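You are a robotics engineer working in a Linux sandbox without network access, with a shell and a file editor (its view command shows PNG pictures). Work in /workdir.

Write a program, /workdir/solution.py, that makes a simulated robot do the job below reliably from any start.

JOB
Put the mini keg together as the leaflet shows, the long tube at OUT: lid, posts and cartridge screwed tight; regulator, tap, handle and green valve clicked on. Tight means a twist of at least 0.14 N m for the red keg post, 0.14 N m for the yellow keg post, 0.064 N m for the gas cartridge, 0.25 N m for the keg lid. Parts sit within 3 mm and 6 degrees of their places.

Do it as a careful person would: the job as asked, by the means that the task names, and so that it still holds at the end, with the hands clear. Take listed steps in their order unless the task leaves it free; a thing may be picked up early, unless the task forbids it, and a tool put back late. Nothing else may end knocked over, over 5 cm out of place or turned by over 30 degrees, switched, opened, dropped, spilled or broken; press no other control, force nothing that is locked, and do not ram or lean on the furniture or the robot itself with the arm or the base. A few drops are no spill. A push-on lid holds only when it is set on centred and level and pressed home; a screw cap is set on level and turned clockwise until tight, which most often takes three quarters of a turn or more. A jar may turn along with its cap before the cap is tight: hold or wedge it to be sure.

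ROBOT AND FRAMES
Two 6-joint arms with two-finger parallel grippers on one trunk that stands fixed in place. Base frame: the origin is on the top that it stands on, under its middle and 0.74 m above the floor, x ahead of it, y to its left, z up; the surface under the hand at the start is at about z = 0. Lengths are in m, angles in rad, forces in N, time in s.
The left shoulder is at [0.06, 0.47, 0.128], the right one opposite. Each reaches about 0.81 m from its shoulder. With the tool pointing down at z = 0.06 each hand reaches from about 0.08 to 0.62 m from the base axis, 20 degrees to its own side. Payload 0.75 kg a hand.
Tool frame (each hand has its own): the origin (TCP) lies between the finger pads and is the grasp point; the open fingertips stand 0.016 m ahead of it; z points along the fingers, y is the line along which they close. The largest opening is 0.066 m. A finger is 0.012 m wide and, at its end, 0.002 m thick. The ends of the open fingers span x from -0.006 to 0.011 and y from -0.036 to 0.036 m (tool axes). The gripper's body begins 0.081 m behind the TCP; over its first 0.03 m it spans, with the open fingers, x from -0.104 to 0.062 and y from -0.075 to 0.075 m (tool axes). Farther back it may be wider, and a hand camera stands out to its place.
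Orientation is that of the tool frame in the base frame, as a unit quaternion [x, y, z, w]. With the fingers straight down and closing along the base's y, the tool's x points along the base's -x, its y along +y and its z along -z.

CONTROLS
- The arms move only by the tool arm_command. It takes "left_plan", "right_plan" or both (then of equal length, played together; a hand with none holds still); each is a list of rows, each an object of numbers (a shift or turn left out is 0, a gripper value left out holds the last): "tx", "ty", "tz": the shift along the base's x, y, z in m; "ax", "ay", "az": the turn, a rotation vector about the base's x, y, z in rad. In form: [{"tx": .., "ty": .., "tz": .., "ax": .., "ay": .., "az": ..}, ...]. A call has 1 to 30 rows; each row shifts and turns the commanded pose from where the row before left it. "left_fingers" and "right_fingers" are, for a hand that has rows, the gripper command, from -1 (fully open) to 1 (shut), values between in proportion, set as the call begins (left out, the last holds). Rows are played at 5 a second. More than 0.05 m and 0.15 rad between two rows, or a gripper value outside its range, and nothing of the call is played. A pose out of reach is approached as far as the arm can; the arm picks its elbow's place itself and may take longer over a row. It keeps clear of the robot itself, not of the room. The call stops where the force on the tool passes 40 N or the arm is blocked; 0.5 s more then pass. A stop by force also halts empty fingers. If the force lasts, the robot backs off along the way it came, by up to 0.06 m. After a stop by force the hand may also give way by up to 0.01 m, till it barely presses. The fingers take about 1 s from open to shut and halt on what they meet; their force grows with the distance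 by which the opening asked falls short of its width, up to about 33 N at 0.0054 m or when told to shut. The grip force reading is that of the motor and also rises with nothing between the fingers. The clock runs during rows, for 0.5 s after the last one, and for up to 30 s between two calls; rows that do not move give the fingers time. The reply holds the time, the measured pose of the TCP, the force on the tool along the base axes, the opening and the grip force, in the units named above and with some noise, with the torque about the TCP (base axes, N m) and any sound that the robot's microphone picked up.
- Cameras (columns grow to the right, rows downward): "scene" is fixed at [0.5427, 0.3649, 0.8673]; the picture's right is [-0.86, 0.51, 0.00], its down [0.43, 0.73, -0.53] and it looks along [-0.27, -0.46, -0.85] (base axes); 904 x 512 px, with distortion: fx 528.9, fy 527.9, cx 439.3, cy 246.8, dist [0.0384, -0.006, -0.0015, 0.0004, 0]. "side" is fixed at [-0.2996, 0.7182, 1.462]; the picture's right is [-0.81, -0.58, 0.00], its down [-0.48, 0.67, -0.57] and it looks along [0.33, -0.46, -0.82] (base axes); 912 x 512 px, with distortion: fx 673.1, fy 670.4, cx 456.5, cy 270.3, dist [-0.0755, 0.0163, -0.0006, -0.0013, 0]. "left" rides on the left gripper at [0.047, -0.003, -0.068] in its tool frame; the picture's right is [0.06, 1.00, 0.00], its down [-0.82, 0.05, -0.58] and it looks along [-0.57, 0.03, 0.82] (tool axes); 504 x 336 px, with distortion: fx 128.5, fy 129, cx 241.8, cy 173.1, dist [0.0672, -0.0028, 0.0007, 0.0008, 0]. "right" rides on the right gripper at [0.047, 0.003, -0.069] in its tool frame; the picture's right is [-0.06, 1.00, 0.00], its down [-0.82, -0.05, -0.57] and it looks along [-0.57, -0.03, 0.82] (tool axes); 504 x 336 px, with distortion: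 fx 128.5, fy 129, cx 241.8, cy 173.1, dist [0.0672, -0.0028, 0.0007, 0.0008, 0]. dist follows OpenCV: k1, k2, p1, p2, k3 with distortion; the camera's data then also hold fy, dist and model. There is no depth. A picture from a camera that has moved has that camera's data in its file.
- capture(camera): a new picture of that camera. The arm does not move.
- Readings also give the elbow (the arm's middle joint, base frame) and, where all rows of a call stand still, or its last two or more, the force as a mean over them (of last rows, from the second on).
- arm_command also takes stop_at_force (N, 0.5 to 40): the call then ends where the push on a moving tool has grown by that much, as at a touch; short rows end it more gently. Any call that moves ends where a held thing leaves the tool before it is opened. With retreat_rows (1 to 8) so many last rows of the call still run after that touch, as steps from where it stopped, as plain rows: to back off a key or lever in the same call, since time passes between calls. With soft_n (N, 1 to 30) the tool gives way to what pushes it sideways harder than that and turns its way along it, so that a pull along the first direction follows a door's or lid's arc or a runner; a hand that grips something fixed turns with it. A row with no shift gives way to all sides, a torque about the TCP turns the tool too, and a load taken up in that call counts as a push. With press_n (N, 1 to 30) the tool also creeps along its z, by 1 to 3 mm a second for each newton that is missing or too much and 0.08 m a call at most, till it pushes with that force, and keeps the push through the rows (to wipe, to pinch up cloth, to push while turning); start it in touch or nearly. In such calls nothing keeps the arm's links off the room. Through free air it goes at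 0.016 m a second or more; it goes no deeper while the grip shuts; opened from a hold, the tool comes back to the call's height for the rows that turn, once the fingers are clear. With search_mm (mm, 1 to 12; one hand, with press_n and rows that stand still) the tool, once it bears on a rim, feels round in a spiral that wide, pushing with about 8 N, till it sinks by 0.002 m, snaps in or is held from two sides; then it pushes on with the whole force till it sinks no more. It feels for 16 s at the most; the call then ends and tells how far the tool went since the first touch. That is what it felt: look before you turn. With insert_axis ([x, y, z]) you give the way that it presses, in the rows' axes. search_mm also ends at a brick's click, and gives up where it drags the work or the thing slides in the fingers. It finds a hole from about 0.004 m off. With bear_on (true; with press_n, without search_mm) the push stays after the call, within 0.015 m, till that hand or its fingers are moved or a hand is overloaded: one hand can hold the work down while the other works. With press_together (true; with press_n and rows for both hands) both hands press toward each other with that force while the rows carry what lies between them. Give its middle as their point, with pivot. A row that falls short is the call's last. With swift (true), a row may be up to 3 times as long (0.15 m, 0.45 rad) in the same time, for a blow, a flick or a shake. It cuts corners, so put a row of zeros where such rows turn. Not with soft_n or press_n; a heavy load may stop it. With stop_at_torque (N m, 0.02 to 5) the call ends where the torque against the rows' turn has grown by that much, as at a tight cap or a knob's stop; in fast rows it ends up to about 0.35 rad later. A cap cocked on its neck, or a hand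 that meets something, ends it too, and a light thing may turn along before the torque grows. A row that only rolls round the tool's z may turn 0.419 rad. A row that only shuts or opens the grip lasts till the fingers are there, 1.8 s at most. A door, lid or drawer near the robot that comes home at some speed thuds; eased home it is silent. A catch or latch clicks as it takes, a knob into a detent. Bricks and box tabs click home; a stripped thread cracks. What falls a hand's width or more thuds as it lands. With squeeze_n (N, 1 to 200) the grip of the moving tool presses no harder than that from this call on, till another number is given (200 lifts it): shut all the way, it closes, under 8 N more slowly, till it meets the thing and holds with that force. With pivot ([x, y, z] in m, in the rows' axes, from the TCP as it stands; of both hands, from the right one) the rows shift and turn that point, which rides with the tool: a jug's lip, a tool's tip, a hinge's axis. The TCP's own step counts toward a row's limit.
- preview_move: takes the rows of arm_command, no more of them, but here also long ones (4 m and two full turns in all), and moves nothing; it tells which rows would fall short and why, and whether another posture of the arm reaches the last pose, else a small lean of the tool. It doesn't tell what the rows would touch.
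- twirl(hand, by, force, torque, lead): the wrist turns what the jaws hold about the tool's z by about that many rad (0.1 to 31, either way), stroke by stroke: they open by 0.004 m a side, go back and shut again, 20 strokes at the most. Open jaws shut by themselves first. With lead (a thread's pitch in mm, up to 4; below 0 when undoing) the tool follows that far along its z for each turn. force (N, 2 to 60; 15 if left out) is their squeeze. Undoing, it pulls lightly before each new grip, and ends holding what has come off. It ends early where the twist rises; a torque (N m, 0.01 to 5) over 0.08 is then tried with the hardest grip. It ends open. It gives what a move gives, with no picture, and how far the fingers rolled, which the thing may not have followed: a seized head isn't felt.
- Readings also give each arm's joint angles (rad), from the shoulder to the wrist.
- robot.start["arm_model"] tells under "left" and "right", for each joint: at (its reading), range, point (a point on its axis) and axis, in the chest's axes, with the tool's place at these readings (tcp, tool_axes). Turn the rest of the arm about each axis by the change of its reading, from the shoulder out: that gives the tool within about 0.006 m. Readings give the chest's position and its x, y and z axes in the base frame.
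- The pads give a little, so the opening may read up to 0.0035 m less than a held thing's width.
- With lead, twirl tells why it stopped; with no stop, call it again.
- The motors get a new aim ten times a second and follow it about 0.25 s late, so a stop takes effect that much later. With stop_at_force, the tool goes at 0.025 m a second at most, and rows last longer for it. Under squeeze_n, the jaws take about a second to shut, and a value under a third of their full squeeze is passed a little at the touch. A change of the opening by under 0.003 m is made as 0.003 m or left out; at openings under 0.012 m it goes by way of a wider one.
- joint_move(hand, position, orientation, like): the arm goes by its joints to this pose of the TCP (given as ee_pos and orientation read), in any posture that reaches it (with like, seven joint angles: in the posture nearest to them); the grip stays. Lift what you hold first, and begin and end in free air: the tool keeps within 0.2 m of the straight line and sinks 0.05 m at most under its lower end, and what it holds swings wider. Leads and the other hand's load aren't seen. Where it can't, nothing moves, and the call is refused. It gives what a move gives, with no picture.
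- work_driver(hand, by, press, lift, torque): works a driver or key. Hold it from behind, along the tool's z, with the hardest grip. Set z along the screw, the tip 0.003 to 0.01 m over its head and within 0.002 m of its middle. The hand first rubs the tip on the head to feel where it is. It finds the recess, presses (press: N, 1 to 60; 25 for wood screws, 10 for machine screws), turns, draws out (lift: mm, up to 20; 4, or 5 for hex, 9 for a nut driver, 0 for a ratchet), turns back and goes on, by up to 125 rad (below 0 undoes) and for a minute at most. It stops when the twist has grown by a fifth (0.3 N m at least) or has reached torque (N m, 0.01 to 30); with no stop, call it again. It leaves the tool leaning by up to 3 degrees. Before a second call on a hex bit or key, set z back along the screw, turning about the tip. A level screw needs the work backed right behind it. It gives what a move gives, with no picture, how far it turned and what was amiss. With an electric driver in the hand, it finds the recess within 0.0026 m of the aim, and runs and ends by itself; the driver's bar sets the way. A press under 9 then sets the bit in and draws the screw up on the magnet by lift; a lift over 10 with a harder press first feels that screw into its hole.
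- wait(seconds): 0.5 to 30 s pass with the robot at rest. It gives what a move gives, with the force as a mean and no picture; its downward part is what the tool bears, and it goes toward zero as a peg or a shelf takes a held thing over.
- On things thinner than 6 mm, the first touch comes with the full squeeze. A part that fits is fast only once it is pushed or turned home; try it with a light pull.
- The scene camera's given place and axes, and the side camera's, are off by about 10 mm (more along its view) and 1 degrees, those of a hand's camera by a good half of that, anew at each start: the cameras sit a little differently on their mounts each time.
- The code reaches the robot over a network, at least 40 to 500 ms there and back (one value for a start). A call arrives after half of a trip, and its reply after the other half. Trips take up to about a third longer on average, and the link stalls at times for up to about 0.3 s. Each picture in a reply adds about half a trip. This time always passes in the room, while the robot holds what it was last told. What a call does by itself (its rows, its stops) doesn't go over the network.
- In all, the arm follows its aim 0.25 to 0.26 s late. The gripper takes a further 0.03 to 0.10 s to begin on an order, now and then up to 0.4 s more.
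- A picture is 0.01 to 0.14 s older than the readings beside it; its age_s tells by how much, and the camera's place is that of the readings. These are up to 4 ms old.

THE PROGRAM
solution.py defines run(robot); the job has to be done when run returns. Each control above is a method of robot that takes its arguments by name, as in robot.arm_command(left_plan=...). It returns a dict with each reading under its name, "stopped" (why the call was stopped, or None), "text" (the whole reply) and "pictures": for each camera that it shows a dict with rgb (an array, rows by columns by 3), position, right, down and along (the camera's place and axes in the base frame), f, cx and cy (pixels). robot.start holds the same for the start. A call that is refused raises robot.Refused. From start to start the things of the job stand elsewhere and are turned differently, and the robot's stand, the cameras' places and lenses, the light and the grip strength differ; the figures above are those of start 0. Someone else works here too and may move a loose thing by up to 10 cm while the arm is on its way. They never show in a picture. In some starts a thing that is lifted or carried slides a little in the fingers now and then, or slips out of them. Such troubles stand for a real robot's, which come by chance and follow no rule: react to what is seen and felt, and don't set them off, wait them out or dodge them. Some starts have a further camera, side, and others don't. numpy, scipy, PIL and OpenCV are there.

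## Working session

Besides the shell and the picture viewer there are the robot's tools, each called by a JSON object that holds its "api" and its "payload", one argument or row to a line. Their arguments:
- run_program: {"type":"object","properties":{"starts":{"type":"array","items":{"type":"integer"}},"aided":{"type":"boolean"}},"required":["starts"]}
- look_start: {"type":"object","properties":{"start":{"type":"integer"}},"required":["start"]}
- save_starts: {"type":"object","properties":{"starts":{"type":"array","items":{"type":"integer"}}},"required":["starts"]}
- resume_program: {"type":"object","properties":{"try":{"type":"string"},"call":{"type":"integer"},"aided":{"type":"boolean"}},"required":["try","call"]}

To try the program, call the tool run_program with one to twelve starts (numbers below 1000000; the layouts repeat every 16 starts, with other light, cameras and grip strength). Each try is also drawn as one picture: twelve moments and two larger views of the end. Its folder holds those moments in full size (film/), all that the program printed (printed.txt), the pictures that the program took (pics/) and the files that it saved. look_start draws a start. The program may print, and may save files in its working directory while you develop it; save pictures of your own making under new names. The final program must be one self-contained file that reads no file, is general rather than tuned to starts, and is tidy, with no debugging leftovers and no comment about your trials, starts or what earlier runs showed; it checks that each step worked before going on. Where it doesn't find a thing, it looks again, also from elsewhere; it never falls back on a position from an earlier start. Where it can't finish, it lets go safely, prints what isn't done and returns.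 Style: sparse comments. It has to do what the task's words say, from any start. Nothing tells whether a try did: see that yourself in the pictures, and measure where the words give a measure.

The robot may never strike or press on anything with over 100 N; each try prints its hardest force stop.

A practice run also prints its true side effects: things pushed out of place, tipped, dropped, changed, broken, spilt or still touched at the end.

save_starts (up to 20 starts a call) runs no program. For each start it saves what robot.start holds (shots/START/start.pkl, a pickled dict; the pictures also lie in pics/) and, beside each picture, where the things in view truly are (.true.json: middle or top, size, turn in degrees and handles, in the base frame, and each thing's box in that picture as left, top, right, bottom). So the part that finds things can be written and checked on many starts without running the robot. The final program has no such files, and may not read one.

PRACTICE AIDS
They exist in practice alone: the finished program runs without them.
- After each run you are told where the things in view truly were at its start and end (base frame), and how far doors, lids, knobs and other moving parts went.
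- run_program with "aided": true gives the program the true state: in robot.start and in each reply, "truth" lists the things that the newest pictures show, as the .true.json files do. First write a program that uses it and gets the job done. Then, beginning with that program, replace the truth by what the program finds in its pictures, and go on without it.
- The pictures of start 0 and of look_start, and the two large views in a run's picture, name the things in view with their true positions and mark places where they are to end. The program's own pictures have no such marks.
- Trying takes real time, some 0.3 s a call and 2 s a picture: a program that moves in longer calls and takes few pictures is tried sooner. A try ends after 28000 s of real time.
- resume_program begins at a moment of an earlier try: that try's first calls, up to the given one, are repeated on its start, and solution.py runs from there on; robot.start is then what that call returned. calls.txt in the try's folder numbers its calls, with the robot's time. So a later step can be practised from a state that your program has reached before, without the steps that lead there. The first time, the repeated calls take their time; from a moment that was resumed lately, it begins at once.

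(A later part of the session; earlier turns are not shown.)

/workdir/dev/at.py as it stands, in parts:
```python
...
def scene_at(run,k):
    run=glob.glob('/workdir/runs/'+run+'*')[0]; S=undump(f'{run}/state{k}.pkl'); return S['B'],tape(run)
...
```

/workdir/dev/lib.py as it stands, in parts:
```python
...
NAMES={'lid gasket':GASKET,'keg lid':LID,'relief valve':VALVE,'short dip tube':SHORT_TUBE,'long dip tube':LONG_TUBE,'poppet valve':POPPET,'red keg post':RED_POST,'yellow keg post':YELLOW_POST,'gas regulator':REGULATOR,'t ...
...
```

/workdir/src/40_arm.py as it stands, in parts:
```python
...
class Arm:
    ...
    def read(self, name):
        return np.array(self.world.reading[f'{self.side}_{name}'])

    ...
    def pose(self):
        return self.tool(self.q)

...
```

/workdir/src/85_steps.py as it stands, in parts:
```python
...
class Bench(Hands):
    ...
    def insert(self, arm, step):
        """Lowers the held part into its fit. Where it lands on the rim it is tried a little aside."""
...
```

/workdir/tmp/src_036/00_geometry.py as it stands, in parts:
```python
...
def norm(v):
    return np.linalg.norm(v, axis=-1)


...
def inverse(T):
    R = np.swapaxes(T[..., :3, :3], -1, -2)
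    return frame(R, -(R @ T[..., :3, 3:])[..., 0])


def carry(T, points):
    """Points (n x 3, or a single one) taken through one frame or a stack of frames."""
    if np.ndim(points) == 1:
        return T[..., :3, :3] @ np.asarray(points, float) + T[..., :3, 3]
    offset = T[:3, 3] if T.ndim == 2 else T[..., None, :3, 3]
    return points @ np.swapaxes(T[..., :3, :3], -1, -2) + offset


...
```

```bash
cd /workdir; cat src/10_vision.py src/20_hand.py
```

```text
# ---------------------------------------------------------------- pictures and edge models

class Picture:
    def __init__(self, data):
        self.rgb = data['rgb']
        self.size = np.array(self.rgb.shape[1::-1])
        self.focal = np.array([data['f'], data.get('fy', data['f'])])
        self.centre = np.array([data['cx'], data['cy']])
        self.dist = data.get('dist', np.zeros(5))
        u, _, v = np.linalg.svd(np.array([data['right'], data['down'], data['along']]).T)
        self.pose = frame(u @ v, data['position'])
        self.free = np.ones(self.rgb.shape[:2], np.uint8)

    @property
    def eye(self):
        return self.pose[:3, 3]

    def pixels(self, Q):
        z = np.maximum(Q[..., 2], 1e-4)
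        x, y = np.clip(Q[..., 0] / z, -2.6, 2.6), np.clip(Q[..., 1] / z, -2.6, 2.6)
        k1, k2, p1, p2, k3 = self.dist
        r = x * x + y * y
        u = x * k + 2 * p1 * x * y + p2 * (r + 2 * x * x)
        v = y * k + 2 * p2 * x * y + p1 * (r + 2 * y * y)
        return np.stack([u, v], -1) * self.focal + self.centre

    def project(self, P):
        return self.pixels((P - self.eye) @ self.pose[:3, :3])

    def rays(self, uv):
        Q = np.ones(np.shape(uv)[:-1] + (3,))
        Q[..., :2] = (uv - self.centre) / self.focal
        for _ in range(20):
            Q[..., :2] += 0.7 * (uv - self.pixels(Q)) / self.focal
        return unit(Q @ self.pose[:3, :3].T)

    def on_level(self, uv, z):
        d = self.rays(uv)
        return self.eye + d * ((z - self.eye[2]) / np.minimum(d[..., 2], -1e-3))[..., None]

    def shows(self, uv):
        inside = ((uv > 3) & (uv < self.size - 4)).all(-1)
        return inside & (sample(self.free, uv, cv2.INTER_NEAREST) > 0)

    @functools.lru_cache(8)
    def gradient(self):
        """Slopes of brightness and colour, along u and along v."""
        r, g, b = cv2.split(cv2.GaussianBlur(self.rgb.astype(np.float32), (0, 0), 0.6))
        F = cv2.merge([(r + g + b) / 120, (r - b) / 40, (2 * g - r - b) / 60])
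        return cv2.Scharr(F, -1, 1, 0) / 32, cv2.Scharr(F, -1, 0, 1) / 32

    @functools.lru_cache(24)
    def tint(self):
        """Per pixel: log brightness, redness and yellowness, each against the table's wood."""
        r, g, b = cv2.split(np.log(cv2.GaussianBlur(self.rgb.astype(np.float32), (0, 0), 0.5) + 12))
        image = cv2.merge([(r + g + b) / 3, r - g, g - b])
        uv = self.project(grid(np.arange(0.05, 0.6, 0.01), np.arange(-0.6, 0.33, 0.01), [0]))
        wood = sample(image, uv[self.shows(uv)])
        wood = wood[wood[:, 1] + wood[:, 2] > 0.3]
        return image - np.float32(np.median(wood, 0) if len(wood) > 50 else [4.9, 0.28, 0.4])

    def slope(self, uv, normal, sign=0):
        """Strength of an edge across normal; with sign, only of one that brightens that way."""
        du, dv = (sample(g, uv) for g in self.gradient())
        across = du * normal[..., :1] + dv * normal[..., 1:]
        along = du * normal[..., 1:] - dv * normal[..., :1]
        strength = np.maximum(norm(across) - 0.7 * norm(along), 0)
        return strength * (sign * across[..., 0] >= 0)


def sample(image, uv, mode=cv2.INTER_LINEAR):
    flat = np.asarray(uv, np.float32).reshape(-1, 2)
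    count = len(flat)
    flat = np.resize(flat, (count // 512 + 1, 512, 2))
    out = cv2.remap(image, flat, None, mode, borderMode=cv2.BORDER_REPLICATE)
    return out.reshape((-1,) + image.shape[2:])[:count].reshape(np.shape(uv)[:-1] + image.shape[2:])


class Lathe:
    """A body of revolution. Its profile (r, z in mm) runs up the outside and down any bore.

    The rims listed in soft only show against the background."""

    def __init__(self, profile, colour=None, place=np.eye(4), soft=()):
        self.v = np.array(profile, float) * MM
        self.place, self.colour, self.soft = place, colour, soft
        self.d = np.diff(self.v, axis=0)
        self.n = unit(self.d[:, ::-1] * [1, -1])
        self.middle = carry(place, [0, 0, self.v[:, 1].mean()])

    def outline(self, eye, step):
        """Points, with their tangents, on the rims and contours that face the eye."""
        c = carry(inverse(self.place), eye)
        rho, phi = np.hypot(c[0], c[1]), np.arctan2(c[1], c[0])
        limit = (self.n * self.v[:-1]).sum(1) - self.n[:, 1] * c[2]
        points, tangents = [np.zeros((0, 3))], [np.zeros((0, 3))]
        for i in np.flatnonzero(self.v[:, 0]):
            way = ring(1, int(np.clip(2 * np.pi * self.v[i, 0] / step, 8, 120)))
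            a, b = max(i - 1, 0), min(i, len(self.n) - 1)
            fa, fb = (self.n[k, 0] * (way @ c) > limit[k] for k in (a, b))
            convex = self.n[a, 0] * self.n[b, 1] >= self.n[a, 1] * self.n[b, 0]
            way = way[(fa ^ fb) & convex if i in self.soft else fa | fb if convex else fa & fb]
            points.append(way * self.v[i, 0] + UP * self.v[i, 1])
            tangents.append(way[:, [1, 0, 2]] * [-1, 1, 0])
        for i in range(len(self.n)):
            count = int(norm(self.d[i]) / step + 0.3)
            if not count or abs(limit[i]) >= self.n[i, 0] * rho:
                continue
            rz = self.v[i] + self.d[i] * (np.arange(count)[:, None] + 0.5) / count
            for a in phi + np.array([1, -1]) * np.arccos(limit[i] / (self.n[i, 0] * rho)):
                plane = np.array([[np.cos(a), np.sin(a), 0], UP])
                points.append(rz @ plane)
                tangents.append(np.tile(unit(self.d[i]) @ plane, (count, 1)))
        return carry(self.place, np.vstack(points)), np.vstack(tangents) @ self.place[:3, :3].T

    def surface(self, step):
        """Evenly spread points of the outer faces, with their normals."""
        points, normals = [], []
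        for v, d, n in zip(self.v, self.d, self.n):
            count = int(norm(d) / step) + 1 if n[0] > -0.1 else 0
            for r, z in v + d * (np.arange(count)[:, None] + 0.5) / max(count, 1):
                way = ring(1, int(2 * np.pi * r * norm(d) / count / step ** 2) + 2)
                points.append(way * r + UP * z)
                normals.append(way * n[0] + UP * n[1])
        return carry(self.place, np.vstack(points)), np.vstack(normals) @ self.place[:3, :3].T

    def corners(self, count=12):
        return carry(self.place, np.vstack([ring(r, count, z) for r, z in self.v if r > 0]))

    def hit(self, eye, rays):
        """How far each ray gets before it meets the body."""
        c, d = carry(inverse(self.place), eye), rays @ self.place[:3, :3]
        (r0, z0), (dr, dz) = self.v[:-1].T, self.d.T
        flat = np.abs(dz) < 1e-7
        k = np.where(flat, 0, dr / np.where(flat, 1, dz))
        dd, cd, cc = (d[:, :2] ** 2).sum(1)[:, None], (d[:, :2] @ c[:2])[:, None], c[:2] @ c[:2]
        e, g = r0 + k * (c[2] - z0), k * d[:, 2:]
        with np.errstate(all='ignore'):
            t = (z0 - c[2]) / d[:, 2:]
            u = (np.sqrt(cc + 2 * t * cd + t * t * dd) - r0) / dr
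            best = np.where(flat & (t > 0) & (u >= 0) & (u <= 1), t, np.inf)
            A, B = dd - g * g, cd - e * g
            root = np.sqrt(B * B - A * (cc - e * e))
            for t in ((-B - root) / A, (-B + root) / A):
                u = (c[2] + t * d[:, 2:] - z0) / dz
                best = np.where(~flat & (t > 0) & (u >= 0) & (u <= 1) & (t < best), t, best)
        return best.min(1)


class Lines:
    """Straight edges between corners (mm); they hide nothing."""

    def __init__(self, corners, closed=True):
        self.v = np.array(list(corners) + list(corners[:1] if closed else []), float) * MM
        self.middle = self.v.mean(0)

    def outline(self, eye, step):
        points, tangents = [], []
        for a, b in zip(self.v, self.v[1:]):
            count = int(np.clip(norm(b - a) / step, 2, 40))
            points.append(a + (b - a) * np.arange(1, count + 1)[:, None] / (count + 1))
            tangents.append(np.tile(unit(b - a), (count, 1)))
        return np.vstack(points), np.vstack(tangents)

    def hit(self, eye, rays):
        return np.full(len(rays), np.inf)


class Block:
    """A box that stands on z = 0 (sizes in mm); the edges of its top are what shows."""

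    def __init__(self, x, y, z):
        self.low, self.high = np.array([-x / 2, -y / 2, 0]) * MM, np.array([x / 2, y / 2, z]) * MM
        top = rectangle(0, 0, z, x / 2, y / 2)
        self.middle, self.outline = top.middle, top.outline

    def hit(self, eye, rays):
        with np.errstate(all='ignore'):
            a, b = (self.low - eye) / rays, (self.high - eye) / rays
        near, far = np.minimum(a, b).max(1), np.maximum(a, b).min(1)
        return np.where((near < far) & (near > 0), near, np.inf)


def rectangle(x, y, z, half_x, half_y):
    return Lines([(x + a * half_x, y + b * half_y, z) for a, b in ((-1, -1), (1, -1), (1, 1), (-1, 1))])


def hidden(eye, points, blockers):
    """Which points lie behind one of the (bodies, pose) pairs."""
    out = np.zeros(len(points), bool)
    for bodies, T in blockers:
        back = inverse(T)
        origin = carry(back, eye)
        way = carry(back, points) - origin
        for body in bodies:
            out |= body.hit(origin, unit(way)) < norm(way) - 0.6 * MM
    return out


def edge_points(picture, bodies, T, blockers=(), spacing=2.5):
    """The edges of bodies at pose T that the picture can show: points and tangents."""
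    eye = carry(inverse(T), picture.eye)
    found = [b.outline(eye, spacing * max(norm(eye - b.middle), 0.03) / picture.focal[0])
             for b in bodies]
    P = carry(T, np.vstack([p for p, _ in found]))
    t = np.vstack([t for _, t in found]) @ T[:3, :3].T
    keep = picture.shows(picture.project(P))
    P, t = P[keep], t[keep]
    keep = ~hidden(picture.eye, P, [(bodies, T), *blockers])
    return P[keep], t[keep]


def edge_normals(picture, P, t):
    uv = picture.project(P)
    way = unit(picture.project(P + 1e-4 * t) - uv)
    return uv, way[..., ::-1] * [-1, 1]


def nearest_edges(picture, uv, normal, reach, sign=0):
    """For each point, the offset in pixels to the likeliest edge along its normal, and its strength."""
    s = span(reach + 0.5, 0.5)
    g = picture.slope(uv[:, None] + s[:, None] * normal[:, None], normal[:, None], sign)
    left, mid, right = g[:, :-2], g[:, 1:-1], g[:, 2:]
    peaks = np.where((mid >= left) & (mid > right), mid, 0)
    k = (np.sqrt(peaks) * np.exp(-(s[1:-1] / reach) ** 2)).argmax(1)
    at = np.arange(len(k)), k
    bend = np.minimum(left[at] - 2 * mid[at] + right[at], -1e-9)
    return s[k + 1] + 0.5 * np.clip(0.5 * (left[at] - right[at]) / bend, -0.5, 0.5), peaks[at]


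class Match:
    """Model edges set against those of one picture, as a linear problem in the model's pose."""

    def __init__(self, picture, P, t, about, reach, sign=0):
        self.uv, normal = edge_normals(picture, P, t)
        self.offset, strength = nearest_edges(picture, self.uv, normal, reach, sign)
        self.trust = np.clip(strength / 0.2, 0, 1) ** 2
        self.reach = reach
        pull = np.stack([((picture.project(P + 1e-5 * e) - self.uv) * normal).sum(1) / 1e-5
                         for e in np.eye(3)], 1)
        self.J = np.hstack([pull, np.cross(P - about, pull)])

    def equations(self, step, slack):
        """Normal equations; slack is how far the camera may be off its place (m, rad)."""
        miss = self.offset - self.J @ step
        weight = self.trust / (1 + (miss / (0.3 * self.reach)) ** 2)
        H, b = self.J.T @ (self.J * weight[:, None]), self.J.T @ (weight * self.offset)
        ease = np.linalg.inv(np.eye(6) + H * np.repeat(slack, 3) ** 2)
        return ease @ H, ease @ b

    def support(self, step):
        return self.trust * np.exp(-((self.offset - self.J @ step) / 0.8) ** 2)


class Fit:
    """A pose fitted to edges in one or more pictures.

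    edges(picture, T) gives the model's edge points; doubt (6 deviations along axes) is how far
    the pose may stray from T while it turns about the model's point pivot."""

    def __init__(self, pictures, edges, T, pivot, doubt, reaches=(4, 3, 2, 1.5), axes=np.eye(3),
                 slack=(0, 0), sign=0, start=None):
        basis = np.kron(np.eye(2), axes)
        prior = basis @ np.diag(1 / np.square(doubt)) @ basis.T
        self.pose = T if start is None else start
        for reach in reaches:
            about = carry(self.pose, pivot)
            matches = [Match(p, *edges(p, self.pose), about, reach, sign) for p in pictures]
            home, step = difference(self.pose, T, about), np.zeros(6)
            for _ in range(5):
                self.H, b = (sum(e) for e in zip(*(m.equations(step, slack) for m in matches)))
                step = np.linalg.solve(self.H + prior, b + prior @ home)
            self.pose = nudged(self.pose, step, about)
        self.about = carry(self.pose, pivot)
        self.alone = nudged(self.pose, np.linalg.solve(self.H + prior / 100, b - self.H @ step),
                            self.about)
        self.spread = np.sqrt(np.diag(np.linalg.inv(self.H + prior)))
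        support = np.concatenate([m.support(step) for m in matches])
        self.count = len(support)
        self.score = support.sum() / (self.count + 5)


def likeliest(pictures, edges, T, moves, count=3, sign=0):
    """Of the poses moves @ T, those that bring the most edges onto edges in the pictures."""
    score = np.zeros(len(moves))
    for picture in pictures:
        P, t = edges(picture, T)
        uv, normal = edge_normals(picture, carry(moves, P), t @ np.swapaxes(moves[:, :3, :3], 1, 2))
        score += (np.minimum(picture.slope(uv, normal, sign), 0.3) * picture.shows(uv)).sum(1)
    return moves[np.argsort(-score)[:count]] @ T
# ---------------------------------------------------------------- the robot's shape

UPPER_ARM, FOREARM, HAND = np.array([0.05955, 0., 0.3]), 0.3, 0.1997
TOOL = np.array([[0., 0., 1.], [0., 1., 0.], [-1., 0., 0.]])
JOINT_LOW = np.array([-1.2, -1.3, 0.42, -2.9, 0.28, -2.93])
JOINT_HIGH = np.array([1.2, 1.1, 2.75, 2.9, 2.05, 2.93])
WIDE = 0.066
TIP = np.array([3., 0., 16.]) * MM

# One finger in tool axes (mm), y counted from its own tip: edges in sight, then cross-sections
# (z, least and most x, least and most y).
FINGER_EDGES = [((-1.28, 0.21, 16.), (7.23, 0.22, 16.), 5),
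                ((8.24, 1.46, 16.34), (18.85, 25., -37.54), 14),
                ((-26.39, 6.92, -52.23), (-1.53, 0.2, 16.01), 16),
                ((18.35, 7.22, -52.42), (10.09, 6.05, -43.53), 4),
                ((-19.58, 8.04, -72.), (-19.17, 7.86, -60.), 4)]
FINGER_CUTS = np.array([(16, -3, 9.3, 0.2, 2), (10, -4, 9.3, 0.8, 4.6), (-37.5, -21, 19, 5.4, 25), (-43, -23, 24.5, 6, 27),
                        (-52, -27, 24.5, 7, 28), (-58, -24, 22, 7.5, 28), (-81, -20, 18.5, 8, 28)])
# Balls (x, y, z, radius in mm) that cover the rail, the motor and both camera housings.
BODY_BALLS = np.array(
    [(0, y, -95, 18) for y in range(-60, 61, 20)] + [(0, 0, z, 36) for z in (-125, -160, -195)]
    + [(50, 0, -76, 15), (46, 0, -94, 13), (28, 0, -104, 14), (-45, 0, -135, 20)]
    + [(x, y, z, 18) for x, z in ((-74, -102), (-92, -104), (-92, -128)) for y in (-10, 10)]) * MM


def finger_corners(heights):
    z = np.array(heights, float)
    x0, x1, y0, y1 = (np.interp(-z, -FINGER_CUTS[:, 0], c) for c in FINGER_CUTS.T[1:])
    return np.vstack([np.stack([x, y, z], 1) for x in (x0, (x0 + x1) / 2, x1) for y in (y0, y1)]) * MM


def both_fingers(points, opening):
    one = points + [0, opening / 2, 0]
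    return np.vstack([one, one * [1, -1, 1]])


def hand_balls(opening):
    points = both_fingers(finger_corners((16, 10, 2, -8, -20, -37, -52, -70)), opening)
    return np.vstack([np.c_[points, np.zeros(len(points))], BODY_BALLS])


def finger_edges(opening):
    P = np.vstack([np.linspace(a, b, n + 2)[1:-1] for a, b, n in FINGER_EDGES]) * MM
    t = np.vstack([np.tile(unit(np.subtract(b, a)), (n, 1)) for a, b, n in FINGER_EDGES])
    return both_fingers(P, opening), np.vstack([t, t * [-1, 1, -1]])


def mask_fingers(picture, tool, opening):
    picture.free[:] = 1
    for heights in (np.linspace(16, -52, 18), np.linspace(-37, -72, 12)):
        for points in np.split(both_fingers(finger_corners(heights), opening), 2):
            uv = picture.project(carry(tool, points)).round().astype(np.int32)
            cv2.fillConvexPoly(picture.free, cv2.convexHull(uv), 0)
    picture.free = cv2.erode(picture.free, np.ones((5, 5), np.uint8))


def find_mount(picture, mount, opening):
    """Where the camera truly sits on the hand, from where it sees the fingers."""
    P, t = finger_edges(opening)

    def edges(picture, T):
        keep = picture.shows(picture.project(carry(T, P)))
        return carry(T, P[keep]), t[keep] @ T[:3, :3].T

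    picture.pose = mount
    steps = grid(span(12, 2), span(12, 2), span(20, 2)) * MM @ mount[:3, :3].T
    fits = [Fit([picture], edges, T, TIP, np.repeat([5 * MM, 0.015], 3), (6, 4, 3, 2, 1.5), sign=-1)
            for T in likeliest([picture], edges, np.eye(4), frame(p=steps), sign=-1)]
    best = max(fits, key=lambda fit: fit.score)
    return inverse(best.pose) @ mount, best.score


def chain(q):
    """Tool frame, elbow and wrist, seen from the shoulder."""
    upper = turn(Z, q[..., 0]) @ turn(Y, q[..., 1])
    fore = upper @ turn(Y, q[..., 2] - np.pi / 2)
    hand = fore @ turn(X, q[..., 3]) @ turn(Y, q[..., 4]) @ turn(X, q[..., 5])
    elbow = upper @ UPPER_ARM
    wrist = elbow + fore[..., 0] * FOREARM
    return frame(hand @ TOOL, wrist + hand[..., 0] * HAND), elbow, wrist


def unchain(T):
    """Joint angles for tool frames seen from the shoulder; nan where out of reach."""
    w = T[..., :3, 3] - T[..., :3, 2] * HAND
    upper, bend, d = norm(UPPER_ARM), np.arctan2(UPPER_ARM[0], UPPER_ARM[2]), norm(w)
    with np.errstate(invalid='ignore'):
        lift = np.arccos((upper ** 2 + d * d - FOREARM ** 2) / (2 * upper * d))
        fold = np.arccos((upper ** 2 + FOREARM ** 2 - d * d) / (2 * upper * FOREARM))
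    waist = np.arctan2(w[..., 1], w[..., 0])
    shoulder = np.arctan2(norm(w[..., :2]), w[..., 2]) - lift - bend
    elbow = np.pi - fold + bend
    fore = turn(Z, waist) @ turn(Y, shoulder + elbow - np.pi / 2)
    M = np.swapaxes(fore, -1, -2) @ T[..., :3, :3] @ TOOL.T
    return np.stack([waist, shoulder, elbow, np.arctan2(M[..., 1, 0], -M[..., 2, 0]),
                     np.arccos(np.clip(M[..., 0, 0], -1, 1)),
                     np.arctan2(M[..., 0, 1], M[..., 0, 2])], -1)


def jacobian(q, point=np.zeros(3)):
    """How a point of the tool shifts, and how the tool turns, with each joint."""
    T, *moved = chain(q + np.vstack([np.zeros(6), 1e-5 * np.eye(6)]))[0]
    return np.array([difference(T, M, carry(T, point)) for M in moved]).T / 1e-5


def weight_moments(q):
    """The arm's own weight as a moment on the shoulder and on the elbow (N m)."""
    T, elbow, wrist = chain(q)
    out = turn(Z, q[..., 0])[..., 0]
    e, w, z = ((v * out).sum(-1) for v in (elbow, wrist, T[..., :3, 2]))
    on_elbow = 14.4 * (w - e) + 0.67 * z
    return np.stack([on_elbow + 25.2 * e, on_elbow], -1)


def tool_frame(point, heading, tilt=0.):
    """The tool at a point with its camera's side facing heading; tilt leans the hand that way."""
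    return frame(turn(Z, heading) @ turn(Y, tilt) @ np.diag([1., -1., -1.]), point)
```

```bash
cd /workdir; cat src/60_survey.py; sed -n 1,75p src/55_parts.py; grep -n "^def \|^class " src/00_geometry.py src/50_find.py
```

```text
# ---------------------------------------------------------------- getting to know the scene

def home_angles(arm):
    return np.array([arm.facing * 0.25, -0.45, 1.75, 0., 1.55, 0.])


def park(arm):
    if effort(arm.q, home_angles(arm)) > 0.3:
        arm.travel(home_angles(arm), rest=0)


def learn_mount(arm):
    for attempt in range(4):
        picture = arm.look()
        picture.free[:] = 1
        mount, score = find_mount(picture, arm.told_mount, arm.opening)
        if score > 0.7:
            arm.seen_mount = mount
            return
        arm.travel(home_angles(arm) + [0.3 * attempt * arm.facing, 0.2, -0.1, 0, 0, 0], rest=2)
    raise Trouble(f'the {arm.side} camera does not show its fingers')


def first_sight(arm, guesses):
    for x, y in guesses:
        q, _ = viewpoints(arm, np.array([x, y, DECK * MM]), (0.19, 0.22), range(-60, 31, 15))
        if len(q):
            arm.travel(q[np.argmin(effort(q, arm.q) + 4 * np.abs(q[:, 4] - 1.3))], rest=2)
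            picture = arm.look()
            fit = spot_keg(picture)
            if fit.score > 0.35 and fit.count > 150:
                return picture, fit
    raise Trouble('the keg was not found')


def learn_arm(world, arm, sights, keg, count=10):
    """Looks at the keg from postures that lie far apart and fits the arm's errors to that."""
    arms = world.arms[:world.arms.index(arm) + 1]
    own = [sights[-1][0].q]
    calibrate(arms, sights, keg)
    for k in range(count):
        q, _ = viewpoints(arm, keg.middle, (0.14, 0.17, 0.21), range(-75, 46, 15))
        novelty = effort(q[:, None], np.array(own)).min(1)
        arm.travel(q[np.argmax(np.minimum(novelty, 0.8 + 0.5 * k) - 0.25 * effort(q, arm.q))], rest=2)
        picture = arm.look()
        own.append(picture.q)
        fits = [fit_keg(picture, keg.pose, r) for r in ((8, 6, 4, 3, 2, 1.5), (4, 3, 2, 1.5))]
        fit = max(fits + [spot_keg(picture)] if k < 4 else fits, key=lambda fit: fit.score)
        if fit.score > 0.3:
            sights.append((picture, fit))
            calibrate(arms, sights, keg)
    for k, (picture, _) in enumerate(sights):
        picture.arm.place_camera(picture)
        sights[k] = picture, fit_keg(picture, keg.pose, (3, 2, 1.5))
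    return calibrate(arms, sights, keg)


def flat_pose(T):
    return frame(turn(Z, np.arctan2(T[1, 0], T[0, 0])), T[:3, 3] * [1, 1, 0])


def get_ready(world):
    unknown = obstacle('unseen', box((0, -700, 0), (700, 700, 140)), box((480, -700, 0), (700, 700, 300)))
    world.things.append(unknown)
    for arm in world.arms:
        learn_mount(arm)
    park(world.arms[1])
    sights, keg = [], None
    for arm in world.arms:
        guesses = [keg.middle[:2]] * 2 if keg else [(0.3, -0.1), (0.3, -0.3), (0.3, 0.05)]
        sights.append(first_sight(arm, guesses))
        if keg is None:
            keg = Thing(KEG, flat_pose(sights[0][1].pose))
            world.things.append(keg)
        miss = learn_arm(world, arm, sights, keg)
        note(arm.side, 'calib', np.median(miss), miss.max(), len(miss), min(f.score for _, f in sights))
        park(arm)
    return keg, unknown


def survey(world, keg, arms, low, high, most, enough=2.2, distances=(0.26, 0.3), room=0.03):
    """Pictures of a patch of the table, taken till every spot was seen well from several places."""
    spots = grid(np.arange(low[0], high[0], 0.025), np.arange(low[1], high[1], 0.025), [0.01])
    spots = spots[np.min([t.distance(spots) for t in world.things if t.kind.name != 'unseen'], axis=0) > 0.01]
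    targets = grid(*(np.linspace(a, b, int((b - a) / 0.11) + 3)[1:-1] for a, b in zip(low, high)), [0])
    seen, pictures = np.zeros(len(spots)), []
    for arm in arms:
        park(world.other(arm))
        lens = arm.look()
        q = np.vstack([viewpoints(arm, target, distances, (-20, 0, 20), room, headings=9)[0]
                       for target in targets])
        gains = []
        for lens.pose in arm.tool(q) @ arm.mount():
            way = spots - lens.eye
            behind = KEG_BULK.hit(carry(inverse(keg.pose), lens.eye), unit(way)) < norm(way)
            gains.append((lens.shows(lens.project(spots)) & ~behind) * (0.3 / norm(way)) ** 2
                         * ramp(-unit(way)[:, 2], 0.6, 0.85))
        gains, taken = np.array(gains).reshape(-1, len(spots)), [arm.q + 9]
        own = norm(spots - arm.shoulder) < norm(spots - world.other(arm).shoulder) + 0.1
        for _ in range(most if len(q) else 0):
            want = np.maximum(enough - seen, 0) * (own | (arm is arms[-1]))
            fresh = ramp(effort(q[:, None], np.array(taken)).min(1), 0, 0.8)
            worth = np.minimum(gains, want) @ want * fresh
            k = np.argmax(worth / (2.5 + effort(q, arm.q)))
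            if worth[k] < 6:
                break
            arm.travel(q[k], rest=2)
            pictures.append(arm.look())
            seen += gains[k]
            taken.append(q[k])
        park(arm)
    return pictures


def close_views(world, point, count=3):
    """Pictures of a point from nearby, from sides that lie apart."""
    blockers, options = blockers_of(world.things), []
    for arm in world.arms:
        q, eyes = viewpoints(arm, point, (0.14, 0.17), (-45, -30, -15, 0, 15, 30), 0.02)
        free = [not hidden(eye, point + ring(0.012, 5, 0.012), [b for b in blockers if b[0] is KEG.bodies]).any()
                for eye in eyes]
        options.append((arm, q[free], eyes[free]))
    arm, q, eyes = max(options, key=lambda o: len(o[1]) * (1.5 if effort(o[0].q, home_angles(o[0])) > 0.3 else 1))
    park(world.other(arm))
    pictures = []
    for _ in range(count if len(q) else 0):
        apart = np.min([angle_between(eyes - point, p.eye - point) for p in pictures] + [np.full(len(q), 0.8)], axis=0)
        arm.travel(q[np.argmax(apart - 0.1 * effort(q, arm.q) - 3 * norm(eyes - point))], rest=2, opening=WIDE)
        pictures.append(arm.look())
    return pictures
# ---------------------------------------------------------------- telling the parts apart

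CELL = 0.0025
VIEW_SLACK = (0.4 * MM, 0.003)


def likeness(colour, tint):
    """How well tints fit a material, from 0 to 1. A mirror shows the wood, but darker."""
    light, red, yellow = np.moveaxis(tint, -1, 0)
    warm, hue = red + yellow, red - 0.6 * yellow
    limits = {
        'steel': [(warm, -0.12, -0.35), (np.abs(hue), 0.25, 0.12), (light, -1.1, -0.6)],
        'black': [(light, -0.3, -0.8), (warm, 0.05, -0.2)],
        'mirror': [(light, 0, -0.3), (np.abs(hue), 0.15, 0.08)],
        'green': [(hue, -0.15, -0.4), (red, -0.15, -0.35)],
        'yellow': [(hue, -0.08, -0.25), (red, -0.45, -0.3)],
        'gold': [(hue, -0.03, -0.15), (red, -0.4, -0.25)],
        'red': [(hue, 0.25, 0.45)],
        'orange': [(red, 0.08, 0.22), (hue, 0.02, 0.08), (hue, 0.55, 0.4)],
        'brown': [(hue, 0.03, 0.08), (hue, 0.35, 0.25), (light, 0.1, -0.2)]}
    return np.prod([ramp(*limit) for limit in limits[colour]], axis=0)


def blockers_of(things):
    return [(thing.kind.bodies, thing.pose) for thing in things if thing.kind.bodies]


def best_views(pictures, point, blockers, count):
    """The nearest pictures that show a point and its surroundings."""
    around = point + ring(0.012, 5)
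    showing = [p for p in pictures if p.shows(p.project(around)).sum() > 3]
    showing.sort(key=lambda p: norm(p.eye - point))
    return list(itertools.islice((p for p in showing if hidden(p.eye, around, blockers).sum() < 2), count))


class Ground:
    """A patch of a level surface, and the pictures' views of it past the keg."""

    def __init__(self, pictures, low, high, level=0., keg=None):
        self.xs, self.ys = (np.arange(a, b, CELL) for a, b in zip(low, high))
        self.pictures, self.level, self.masks = pictures, level, []
        for picture in pictures:
            mask = picture.free.copy()
            if keg:
                uv = picture.project(carry(keg.pose, KEG.bodies[0].corners(24)))
                cv2.fillConvexPoly(mask, cv2.convexHull(uv.round().astype(np.int32)), 0)
            self.masks.append(cv2.erode(mask, np.ones((3, 3), np.uint8), borderValue=0))

    def chart(self, height, measure):
        """The mean over the pictures of a measure of tint, at a height above each cell."""
        cells = grid(self.xs, self.ys, [self.level + height]).reshape(len(self.xs), -1, 3)
        total = weights = 0.
        for picture, mask in zip(self.pictures, self.masks):
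            uv = picture.project(cells.astype(np.float32))
            weight = sample(mask, uv, cv2.INTER_NEAREST) / (norm(cells - picture.eye) / 0.3) ** 3
            total, weights = total + weight * measure(sample(picture.tint(), uv)), weights + weight
        return total / (weights + 0.15)

    def covers(self, point):
        return self.xs[0] < point[0] < self.xs[-1] and self.ys[0] < point[1] < self.ys[-1]

    def places(self, score, count, apart):
        return [np.array([self.xs[i], self.ys[j], self.level])
                for i, j in peaks(score, count, int(apart / CELL)) if score[i, j] > 0.08]


def colour_score(kind, poses, pictures, blockers):
    """For a stack of poses: how well the part's colours show on it, and not around it."""
    sums = np.zeros((4, len(poses)))
    for picture in pictures:
        for colour, points, normals in kind.coats:
            P, N = carry(poses, points), normals @ np.swapaxes(poses[:, :3, :3], 1, 2)
            facing = (unit(picture.eye - P) * N).sum(-1) / (4 if colour == 'mirror' else 1)
            seen = ~hidden(picture.eye, P[len(P) // 2], blockers) / norm(picture.eye - P)
            ray = unit(P - picture.eye)
src/00_geometry.py:14:class Trouble(Exception):
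src/00_geometry.py:20:def norm(v):
src/00_geometry.py:24:def unit(v):
src/00_geometry.py:28:def wrap(angle):
src/00_geometry.py:32:def turn(axis, angle):
src/00_geometry.py:42:def rotation(vector):
src/00_geometry.py:46:def rotvec(R):
src/00_geometry.py:54:def angle_between(a, b):
src/00_geometry.py:58:def frame(R=np.eye(3), p=(0., 0., 0.)):
src/00_geometry.py:64:def shift(x=0., y=0., z=0.):
src/00_geometry.py:68:def spin(angle):
src/00_geometry.py:72:def inverse(T):
src/00_geometry.py:77:def carry(T, points):
src/00_geometry.py:85:def nudged(T, step, about):
src/00_geometry.py:91:def difference(A, B, about):
src/00_geometry.py:97:def ring(radius, count, z=0.):
src/00_geometry.py:102:def grid(*axes):
src/00_geometry.py:106:def span(reach, step):
src/00_geometry.py:110:def ramp(value, zero, one):
src/00_geometry.py:114:def bend(a, b):
src/50_find.py:7:def peaks(score, count, apart):
src/50_find.py:17:def disc_mean(image, inner, outer):
src/50_find.py:23:def edges_of(kind, blockers=()):
src/50_find.py:27:def rim_of_keg(picture, T, spacing):
src/50_find.py:31:def fit_keg(picture, T, reaches):
src/50_find.py:35:def spot_keg(picture):
src/50_find.py:62:def calibrate(arms, sights, keg):
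src/50_find.py:99:def viewpoints(arm, point, distances, tilts, room=0.03, headings=18):
```

```bash
cd /workdir; sed -n 75,228p src/55_parts.py; sed -n 97,109p src/50_find.py; cat dev/at.py dev/sheet.py; ls runs | tail -12; df -h /workdir | tail -1
```

```text
            ray = unit(P - picture.eye)
            side = N - ray * (N * ray).sum(-1, keepdims=True)
            for k, (where, weight) in enumerate(((P, np.maximum(facing, 0)),
                                                 (P + unit(side) * 0.005, (norm(side) > 0.9) * (colour != 'mirror')))):
                uv = picture.project(where)
                weight = weight * seen * picture.shows(uv)
                sums[2 * k] += (weight * likeness(colour, sample(picture.tint(), uv))).sum(1)
                sums[2 * k + 1] += weight.sum(1)
    return sums[0] / (sums[1] + 1) - 0.6 * sums[2] / (sums[3] + 1)


def levelled(kind, T):
    """The pose T, tilted into the nearest of the ways in which the part rests."""
    up, ups = T[2, :3], np.array([UP] + [rest[2, :3] for rest in kind.rests])
    if kind.round:
        ups[:, :2] = norm(ups[:, :2])[:, None] * unit(up[:2] + 1e-9)
    return T @ frame(bend(ups[(ups @ up).argmax()], up), kind.middle) @ frame(p=-kind.middle)


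def fit_resting(kind, T, pictures, blockers, reaches=(3, 2, 1.5), start=None, tilt=0.004):
    doubt = np.array([0.006, 0.006, 0.003, tilt, tilt, 0.2])
    return Fit(pictures, edges_of(kind, blockers), T, kind.middle, doubt, reaches, slack=VIEW_SLACK, start=start)


def merit(kind, fit, pictures, blockers):
    return np.sqrt(max(colour_score(kind, fit.pose[None], pictures, blockers)[0], 0) * fit.score)


def refit(part, pictures, blockers):
    """Sets a part's pose from close pictures; it may be some millimetres off. Returns the merit."""
    kind, T = part.kind, levelled(part.kind, part.pose)
    moves = frame(p=grid(*[span(6, 1.2)] * 3) * MM)
    fits = [fit_resting(kind, T, pictures, blockers, (4, 3, 2, 1.5))]
    fits += [fit_resting(kind, T, pictures, blockers, (2, 1.5, 1.5), start)
             for start in likeliest(pictures, edges_of(kind, blockers), T, moves)]
    fits.append(fit_resting(kind, part.pose, pictures, blockers, (4, 3, 3, 2, 1.5), tilt=0.25))
    merits = [merit(kind, fit, pictures, blockers) for fit in fits]
    merits[-1] -= 0.1
    part.pose = fits[np.argmax(merits)].pose
    return max(merits)


class Guess(Thing):
    """A part's likeliest pose near a place, for one way of resting."""

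    def __init__(self, kind, rest, place, pictures, blockers, odds=1.):
        upright = kind.round and abs(rest[2, 2]) > 0.95
        reach = 0.004 if kind.round else 0.01
        x, y, yaw = grid(span(reach, reach / 2), span(reach, reach / 2),
                         [0] if upright else np.arange(24) * 15 * DEG).T
        poses = frame(p=place) @ shift(x, y) @ spin(yaw) @ rest
        views = best_views(pictures, place + UP * carry(rest, kind.skin)[:, 2].max(), blockers, 4)
        self.kind, self.pose, self.score = kind, poses[0], 0.
        if not views:
            return
        colours = colour_score(kind, poses, views[:3], blockers)
        starts = [colours.argmax(), (colours - (np.cos(yaw - yaw[colours.argmax()]) > 0)).argmax()]
        for k in starts[:1 if upright else 2] if colours.max() > 0.15 else ():
            fit = fit_resting(kind, poses[k], views, blockers, tilt=0.004 if upright else 0.03)
            score = merit(kind, fit, views, blockers) * (1 - 0.25 / len(views) ** 2) * odds
            if score > self.score:
                self.pose, self.score = fit.pose, score


def guesses_for(kind, ground, known, count=4):
    blockers = blockers_of(known)
    colour, points, _ = max((c for c in kind.coats if c[0] != 'mirror'), key=lambda c: len(c[1]))
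    holes = [hole for thing in known if kind in thing.kind.holds for hole in carry(thing.pose, thing.kind.holes)]
    found = [Guess(kind, np.eye(4), hole, ground.pictures, blockers) for hole in holes if ground.covers(hole)]
    charts, cells = {}, grid(ground.xs, ground.ys, [ground.level + 0.008]).reshape(len(ground.xs), -1, 3)
    free = np.min([thing.distance(cells) for thing in known], axis=0) > 0
    for rest, odds in zip(kind.rests, kind.odds):
        P = carry(rest, points)
        height = round(np.percentile(P[:, 2], 75) / 0.004) * 0.004
        if height not in charts:
            charts[height] = ground.chart(height, lambda tint: likeness(colour, tint))
        r = norm(P[:, :2] - P[:, :2].mean(0)) / CELL
        inner, outer = (r.min(), r.max()) if kind is GASKET else (0, np.percentile(r, 70))
        score = disc_mean(charts[height], inner, outer) - disc_mean(charts[height], r.max() + 1, r.max() + 4)
        found += [Guess(kind, rest, place, ground.pictures, blockers, odds)
                  for place in ground.places(score * free, count + 2 * (colour == 'steel'), 0.015)]
    return found


def overlap(a, b):
    """Whether two things would lie in each other."""
    core = carry(a.pose, np.linspace(0.15, 0.85, 5)[:, None] * 2 * a.kind.middle)
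    return a.kind is not GASKET and b.distance(core).min() < 2 * MM


def find_parts(kinds, ground, known, least=0.3):
    """The best fitting parts, as many of each kind as kinds holds, each in a place of its own."""
    wanted, found = list(kinds), []
    guesses = sum((guesses_for(kind, ground, known) for kind in dict.fromkeys(kinds)), [])
    for guess in sorted(guesses, key=lambda guess: -guess.score):
        others = found + [thing for thing in known if not len(thing.kind.holes)]
        if guess.score > least and guess.kind in wanted and not any(
                overlap(guess, other) or other in found and overlap(other, guess) for other in others):
            wanted.remove(guess.kind)
            found.append(guess)
    return found


def edge_score(kind, poses, pictures):
    total, count = 0., 5.
    for picture in pictures:
        eye = carry(inverse(poses[0]), picture.eye)
        P, t = kind.bodies[0].outline(eye, max(norm(kind.solids[0].half) / 8, 0.006))
        uv, normal = edge_normals(picture, carry(poses, P), t @ np.swapaxes(poses[:, :3, :3], 1, 2))
        seen = picture.shows(uv)
        strength = np.max([picture.slope(uv + k * normal, normal) for k in (-1.5, 0, 1.5)], axis=0)
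        total, count = total + (np.minimum(strength, 0.25) * seen).sum(1), count + seen.sum(1)
    return total / count


def fit_flat(kind, T, pictures, blockers, reaches=(4, 3, 2)):
    doubt = np.array([0.01, 0.01, 0.002, 0.002, 0.002, 0.1])
    return Fit(pictures, edges_of(kind, blockers), T, kind.middle, doubt, reaches, slack=VIEW_SLACK)


def find_block(kind, ground, known, parts):
    """A block, by the edges of its top round a dark hole or a standing part."""
    light = ground.chart(kind.middle[2], lambda tint: np.clip(tint[..., 0], -1, 0.4))
    dark = disc_mean(light, 5, 7) - disc_mean(light, 0, 1) - 2 * np.abs(disc_mean(light, 5, 7) - 0.25)
    places = ground.places(dark + 0.5, 8, 0.02) + [p.pose[:3, 3] * [1, 1, 0] for p in parts if p.pose[2, 2] > 0.95]
    blockers, tried = blockers_of(known), []
    for place in places:
        views = best_views(ground.pictures, place + kind.middle, blockers, 4)
        turns = frame(p=place) @ spin(np.arange(120) * 3 * DEG)
        poses = np.vstack([turns @ shift(-hole[0]) for hole in kind.holes[:2]])
        if views and not any(thing.distance(place + UP * 0.005) < 0 for thing in known):
            scores = edge_score(kind, poses, views)
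            tried.append((scores.max(), poses[scores.argmax()], views))
    fits = [fit_flat(kind, T, views, blockers) for _, T, views in sorted(tried, key=lambda t: -t[0])[:3]]
    best = max(fits, key=lambda fit: fit.score, default=None)
    if best:
        thing = Thing(kind, best.pose)
        thing.score = best.score
        return thing


def find_leaflet(pictures, keg):
    x, y, yaw = grid(np.arange(0.38, 0.64, 0.008), np.arange(-0.26, 0.1, 0.012), span(12, 4) * DEG).T
    poses = shift(x, y) @ spin(yaw)
    face = np.vstack([grid([0], span(200, 50), [12]), grid([0], [-198, 198], [60, 120])]) * MM
    beside = np.vstack([grid([-12], span(200, 50), [0]), grid([-5], [-235, 235], [0, 10])]) * MM
    score = 0.
    for picture in pictures:
        for points, sign in ((carry(LEAN, face), 1), (beside, -1)):
            uv = picture.project(carry(poses, points))
            white = likeness('steel', sample(picture.tint(), uv))
            score = score + sign * ((white - 0.5) * picture.shows(uv)).sum(1)
    T = poses[score.argmax()]
    return fit_flat(LEAFLET, T, pictures, blockers_of([keg]), (8, 5, 3, 2))


def viewpoints(arm, point, distances, tilts, room=0.03, headings=18):
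    """Joint angles and camera places from which the hand's camera looks at a point."""
    heading, tilt, distance = grid(np.arange(headings) * 2 * np.pi / headings, np.array(tilts) * DEG, distances).T
    T = tool_frame(np.zeros(3), heading, tilt)
    eyes = point - T[:, :3, :3] @ GAZE * distance[:, None]
    T[:, :3, 3] = eyes - T[:, :3, :3] @ arm.mount()[:3, 3]
    q = arm.solve(T)
    keep = arm.reaches(q, 0.05)
    q, eyes = q[keep], eyes[keep]
    keep = arm.room(q, ignore=[arm.world.other(arm)]) > room if len(q) else []
    return q[keep], eyes[keep]
import sys; sys.path.insert(0,'/workdir/dev')
from lib import *
def scene_at(run,k):
    run=glob.glob('/workdir/runs/'+run+'*')[0]; S=undump(f'{run}/state{k}.pkl'); return S['B'],tape(run)
def pic_at(B,T,n):
    w=B.world; name,kw,r=T[n]; assert name=='capture',name
    w.reading=r if 'clock' in r else [x[2] for x in T[:n] if 'clock' in x[2]][-1]
    arm=[a for a in w.arms if a.side==kw['camera']][0]
    p=Picture(unpack(r)['pictures'][arm.side]); p.arm,p.q,p.opening=arm,arm.q,arm.opening; arm.place_camera(p); mask_fingers(p,p.tool,p.opening); p.truth=r.get('truth'); return p
import sys; sys.path.insert(0,'/workdir/dev')
from lib import *
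# usage: sheet.py rundir [from [to [pattern]]]
run=glob.glob('/workdir/runs/'+sys.argv[1]+'*')[0]; a=int(sys.argv[2]) if len(sys.argv)>2 else 0; b=int(sys.argv[3]) if len(sys.argv)>3 else 99999
fs=[f for f in sorted(glob.glob(run+'/my/*'+(sys.argv[4] if len(sys.argv)>4 else '')+'*.png')) if a<=int(os.path.basename(f)[:4])<=b][:15]
if fs: montage([cv2.imread(f)[...,::-1] for f in fs],3 if len(fs)>4 else 2); print(len(fs))
039_start51
039_start52
039_start53
039_start55
040_start53
041_start56
041_start57
041_start58
041_start59
042_start56
043_start56
044_start56
/dev/vda        252G  4.4G   77G   6% /
```

```bash
cd /workdir; cat > tmp/slips.py <<'E'
import sys; sys.path.insert(0,'/workdir/dev')
from at import *
B,T=scene_at(sys.argv[1],0); w=B.world
last=None; line=''
for n,(name,kw,r) in enumerate(T):
    if 'clock' in r: w.reading=r
    if name!='capture' or not r.get('truth'): continue
    arm=[a for a in w.arms if a.side==kw['camera']][0]
    if arm.read('grasp_force')<8 or arm.opening<0.003: continue
    P=arm.pose; k=[t for t in r['truth'] if t['name']=='mini keg']
    off=np.r_[B.keg.pose[:2,3]-k[0]['centre'][:2],0] if k and 0 else 0
    t=min([t for t in r['truth'] if t['name'] in NAMES and 'block' not in t['name']],key=lambda t:norm(np.array(t['centre'])-P[:3,3]))
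    c=carry(inverse(P),np.array(t['centre'])+off)*1e3
    if t['name']!=last: print(line); line=t['name']+': '; last=t['name']
    line+=f"{n}[{c[0]:.0f},{c[1]:.0f},{c[2]:.0f}|t{t['tilt']:.0f}|o{arm.opening*1e3:.1f}] "
print(line)
print([(n,r['stopped'][:40]) for n,(a,b,r) in enumerate(T) if r.get('stopped') and 'torque' not in r['stopped']])
E
python3 tmp/slips.py 041_start58 | cut -c1-700; grep -i -E "slip|slid|moved" runs/041_start58/printed.txt | head; ls runs/041_start58 | head -40
```

```text
lid gasket: 211[5,24,13|t0|o5.9] 213[3,23,15|t1|o5.9] 215[4,24,15|t1|o5.9] 
keg lid: 240[4,0,13|t0|o52.5] 264[4,1,13|t0|o51.8] 266[3,-0,13|t1|o51.8] 268[3,-0,12|t2|o51.8] 
relief valve: 358[3,-1,12|t90|o20.6] 360[3,-3,13|t89|o20.6] 376[9,0,17|t90|o16.1] 378[9,-0,15|t1|o16.1] 380[9,0,15|t1|o16.1] 390[5,0,14|t96|o16.1] 392[9,0,15|t1|o16.1] 394[9,-0,15|t1|o16.1] 
short dip tube: 420[15,-2,19|t1|o12.3] 422[17,1,18|t8|o11.5] 424[16,2,18|t12|o11.5] 432[16,1,17|t8|o11.5] 440[17,1,17|t7|o11.5] 448[17,2,17|t6|o11.5] 456[17,2,16|t6|o11.5] 464[17,2,17|t5|o11.5] 472[17,1,17|t5|o11.5] 480[17,1,16|t5|o11.5] 488[17,1,16|t5|o11.5] 
long dip tube: 512[46,-2,41|t0|o12.3] 514[45,1,42|t1|o12.3] 516[46,0,42|t0|o12.3] 524[46,0,41|t1|o12.3] 
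poppet valve: 571[8,-3,14|t1|o9.1] 573[7,0,14|t0|o9.1] 575[8,0,14|t0|o9.1] 583[8,0,14|t1|o9.1] 591[8,0,14|t1|o9.1] 655[3,1,16|t2|o9.1] 657[4,1,16|t2|o9.1] 659[3,0,17|t2|o9.1] 663[4,1,16|t1|o9.1] 671[3,0,16|t3|o9.1] 679[2,0,16|t22|o9.1] 687[2,-0,16|t21|o9.1] 695[3,0,16|t24|o9.1] 703[3,-0,16|t23|o9.1] 711[1,-0,15|t4|o9.1] 
red keg post: 734[-5,0,3|t90|o24.8] 736[-1,-0,5|t1|o24.8] 738[-1,-1,5|t2|o24.8] 740[-2,-0,6|t1|o24.8] 748[-0,0,1|t25|o24.8] 756[2,-0,-0|t18|o24.8] 764[5,-1,-0|t19|o24.1] 
[(241, 'stopped in row 5 (right hand): the held '), (384, 'stopped in row 1 (left hand): the force '), (401, 'stopped in row 3 (left hand): it sank an')]
calls.txt
film
film.png
log.txt
my
pics
printed.txt
solution.py
state0.pkl
state1.pkl
state2.pkl
state3.pkl
state4.pkl
state5.pkl
state6.pkl
state7.pkl
tape.pkl
```

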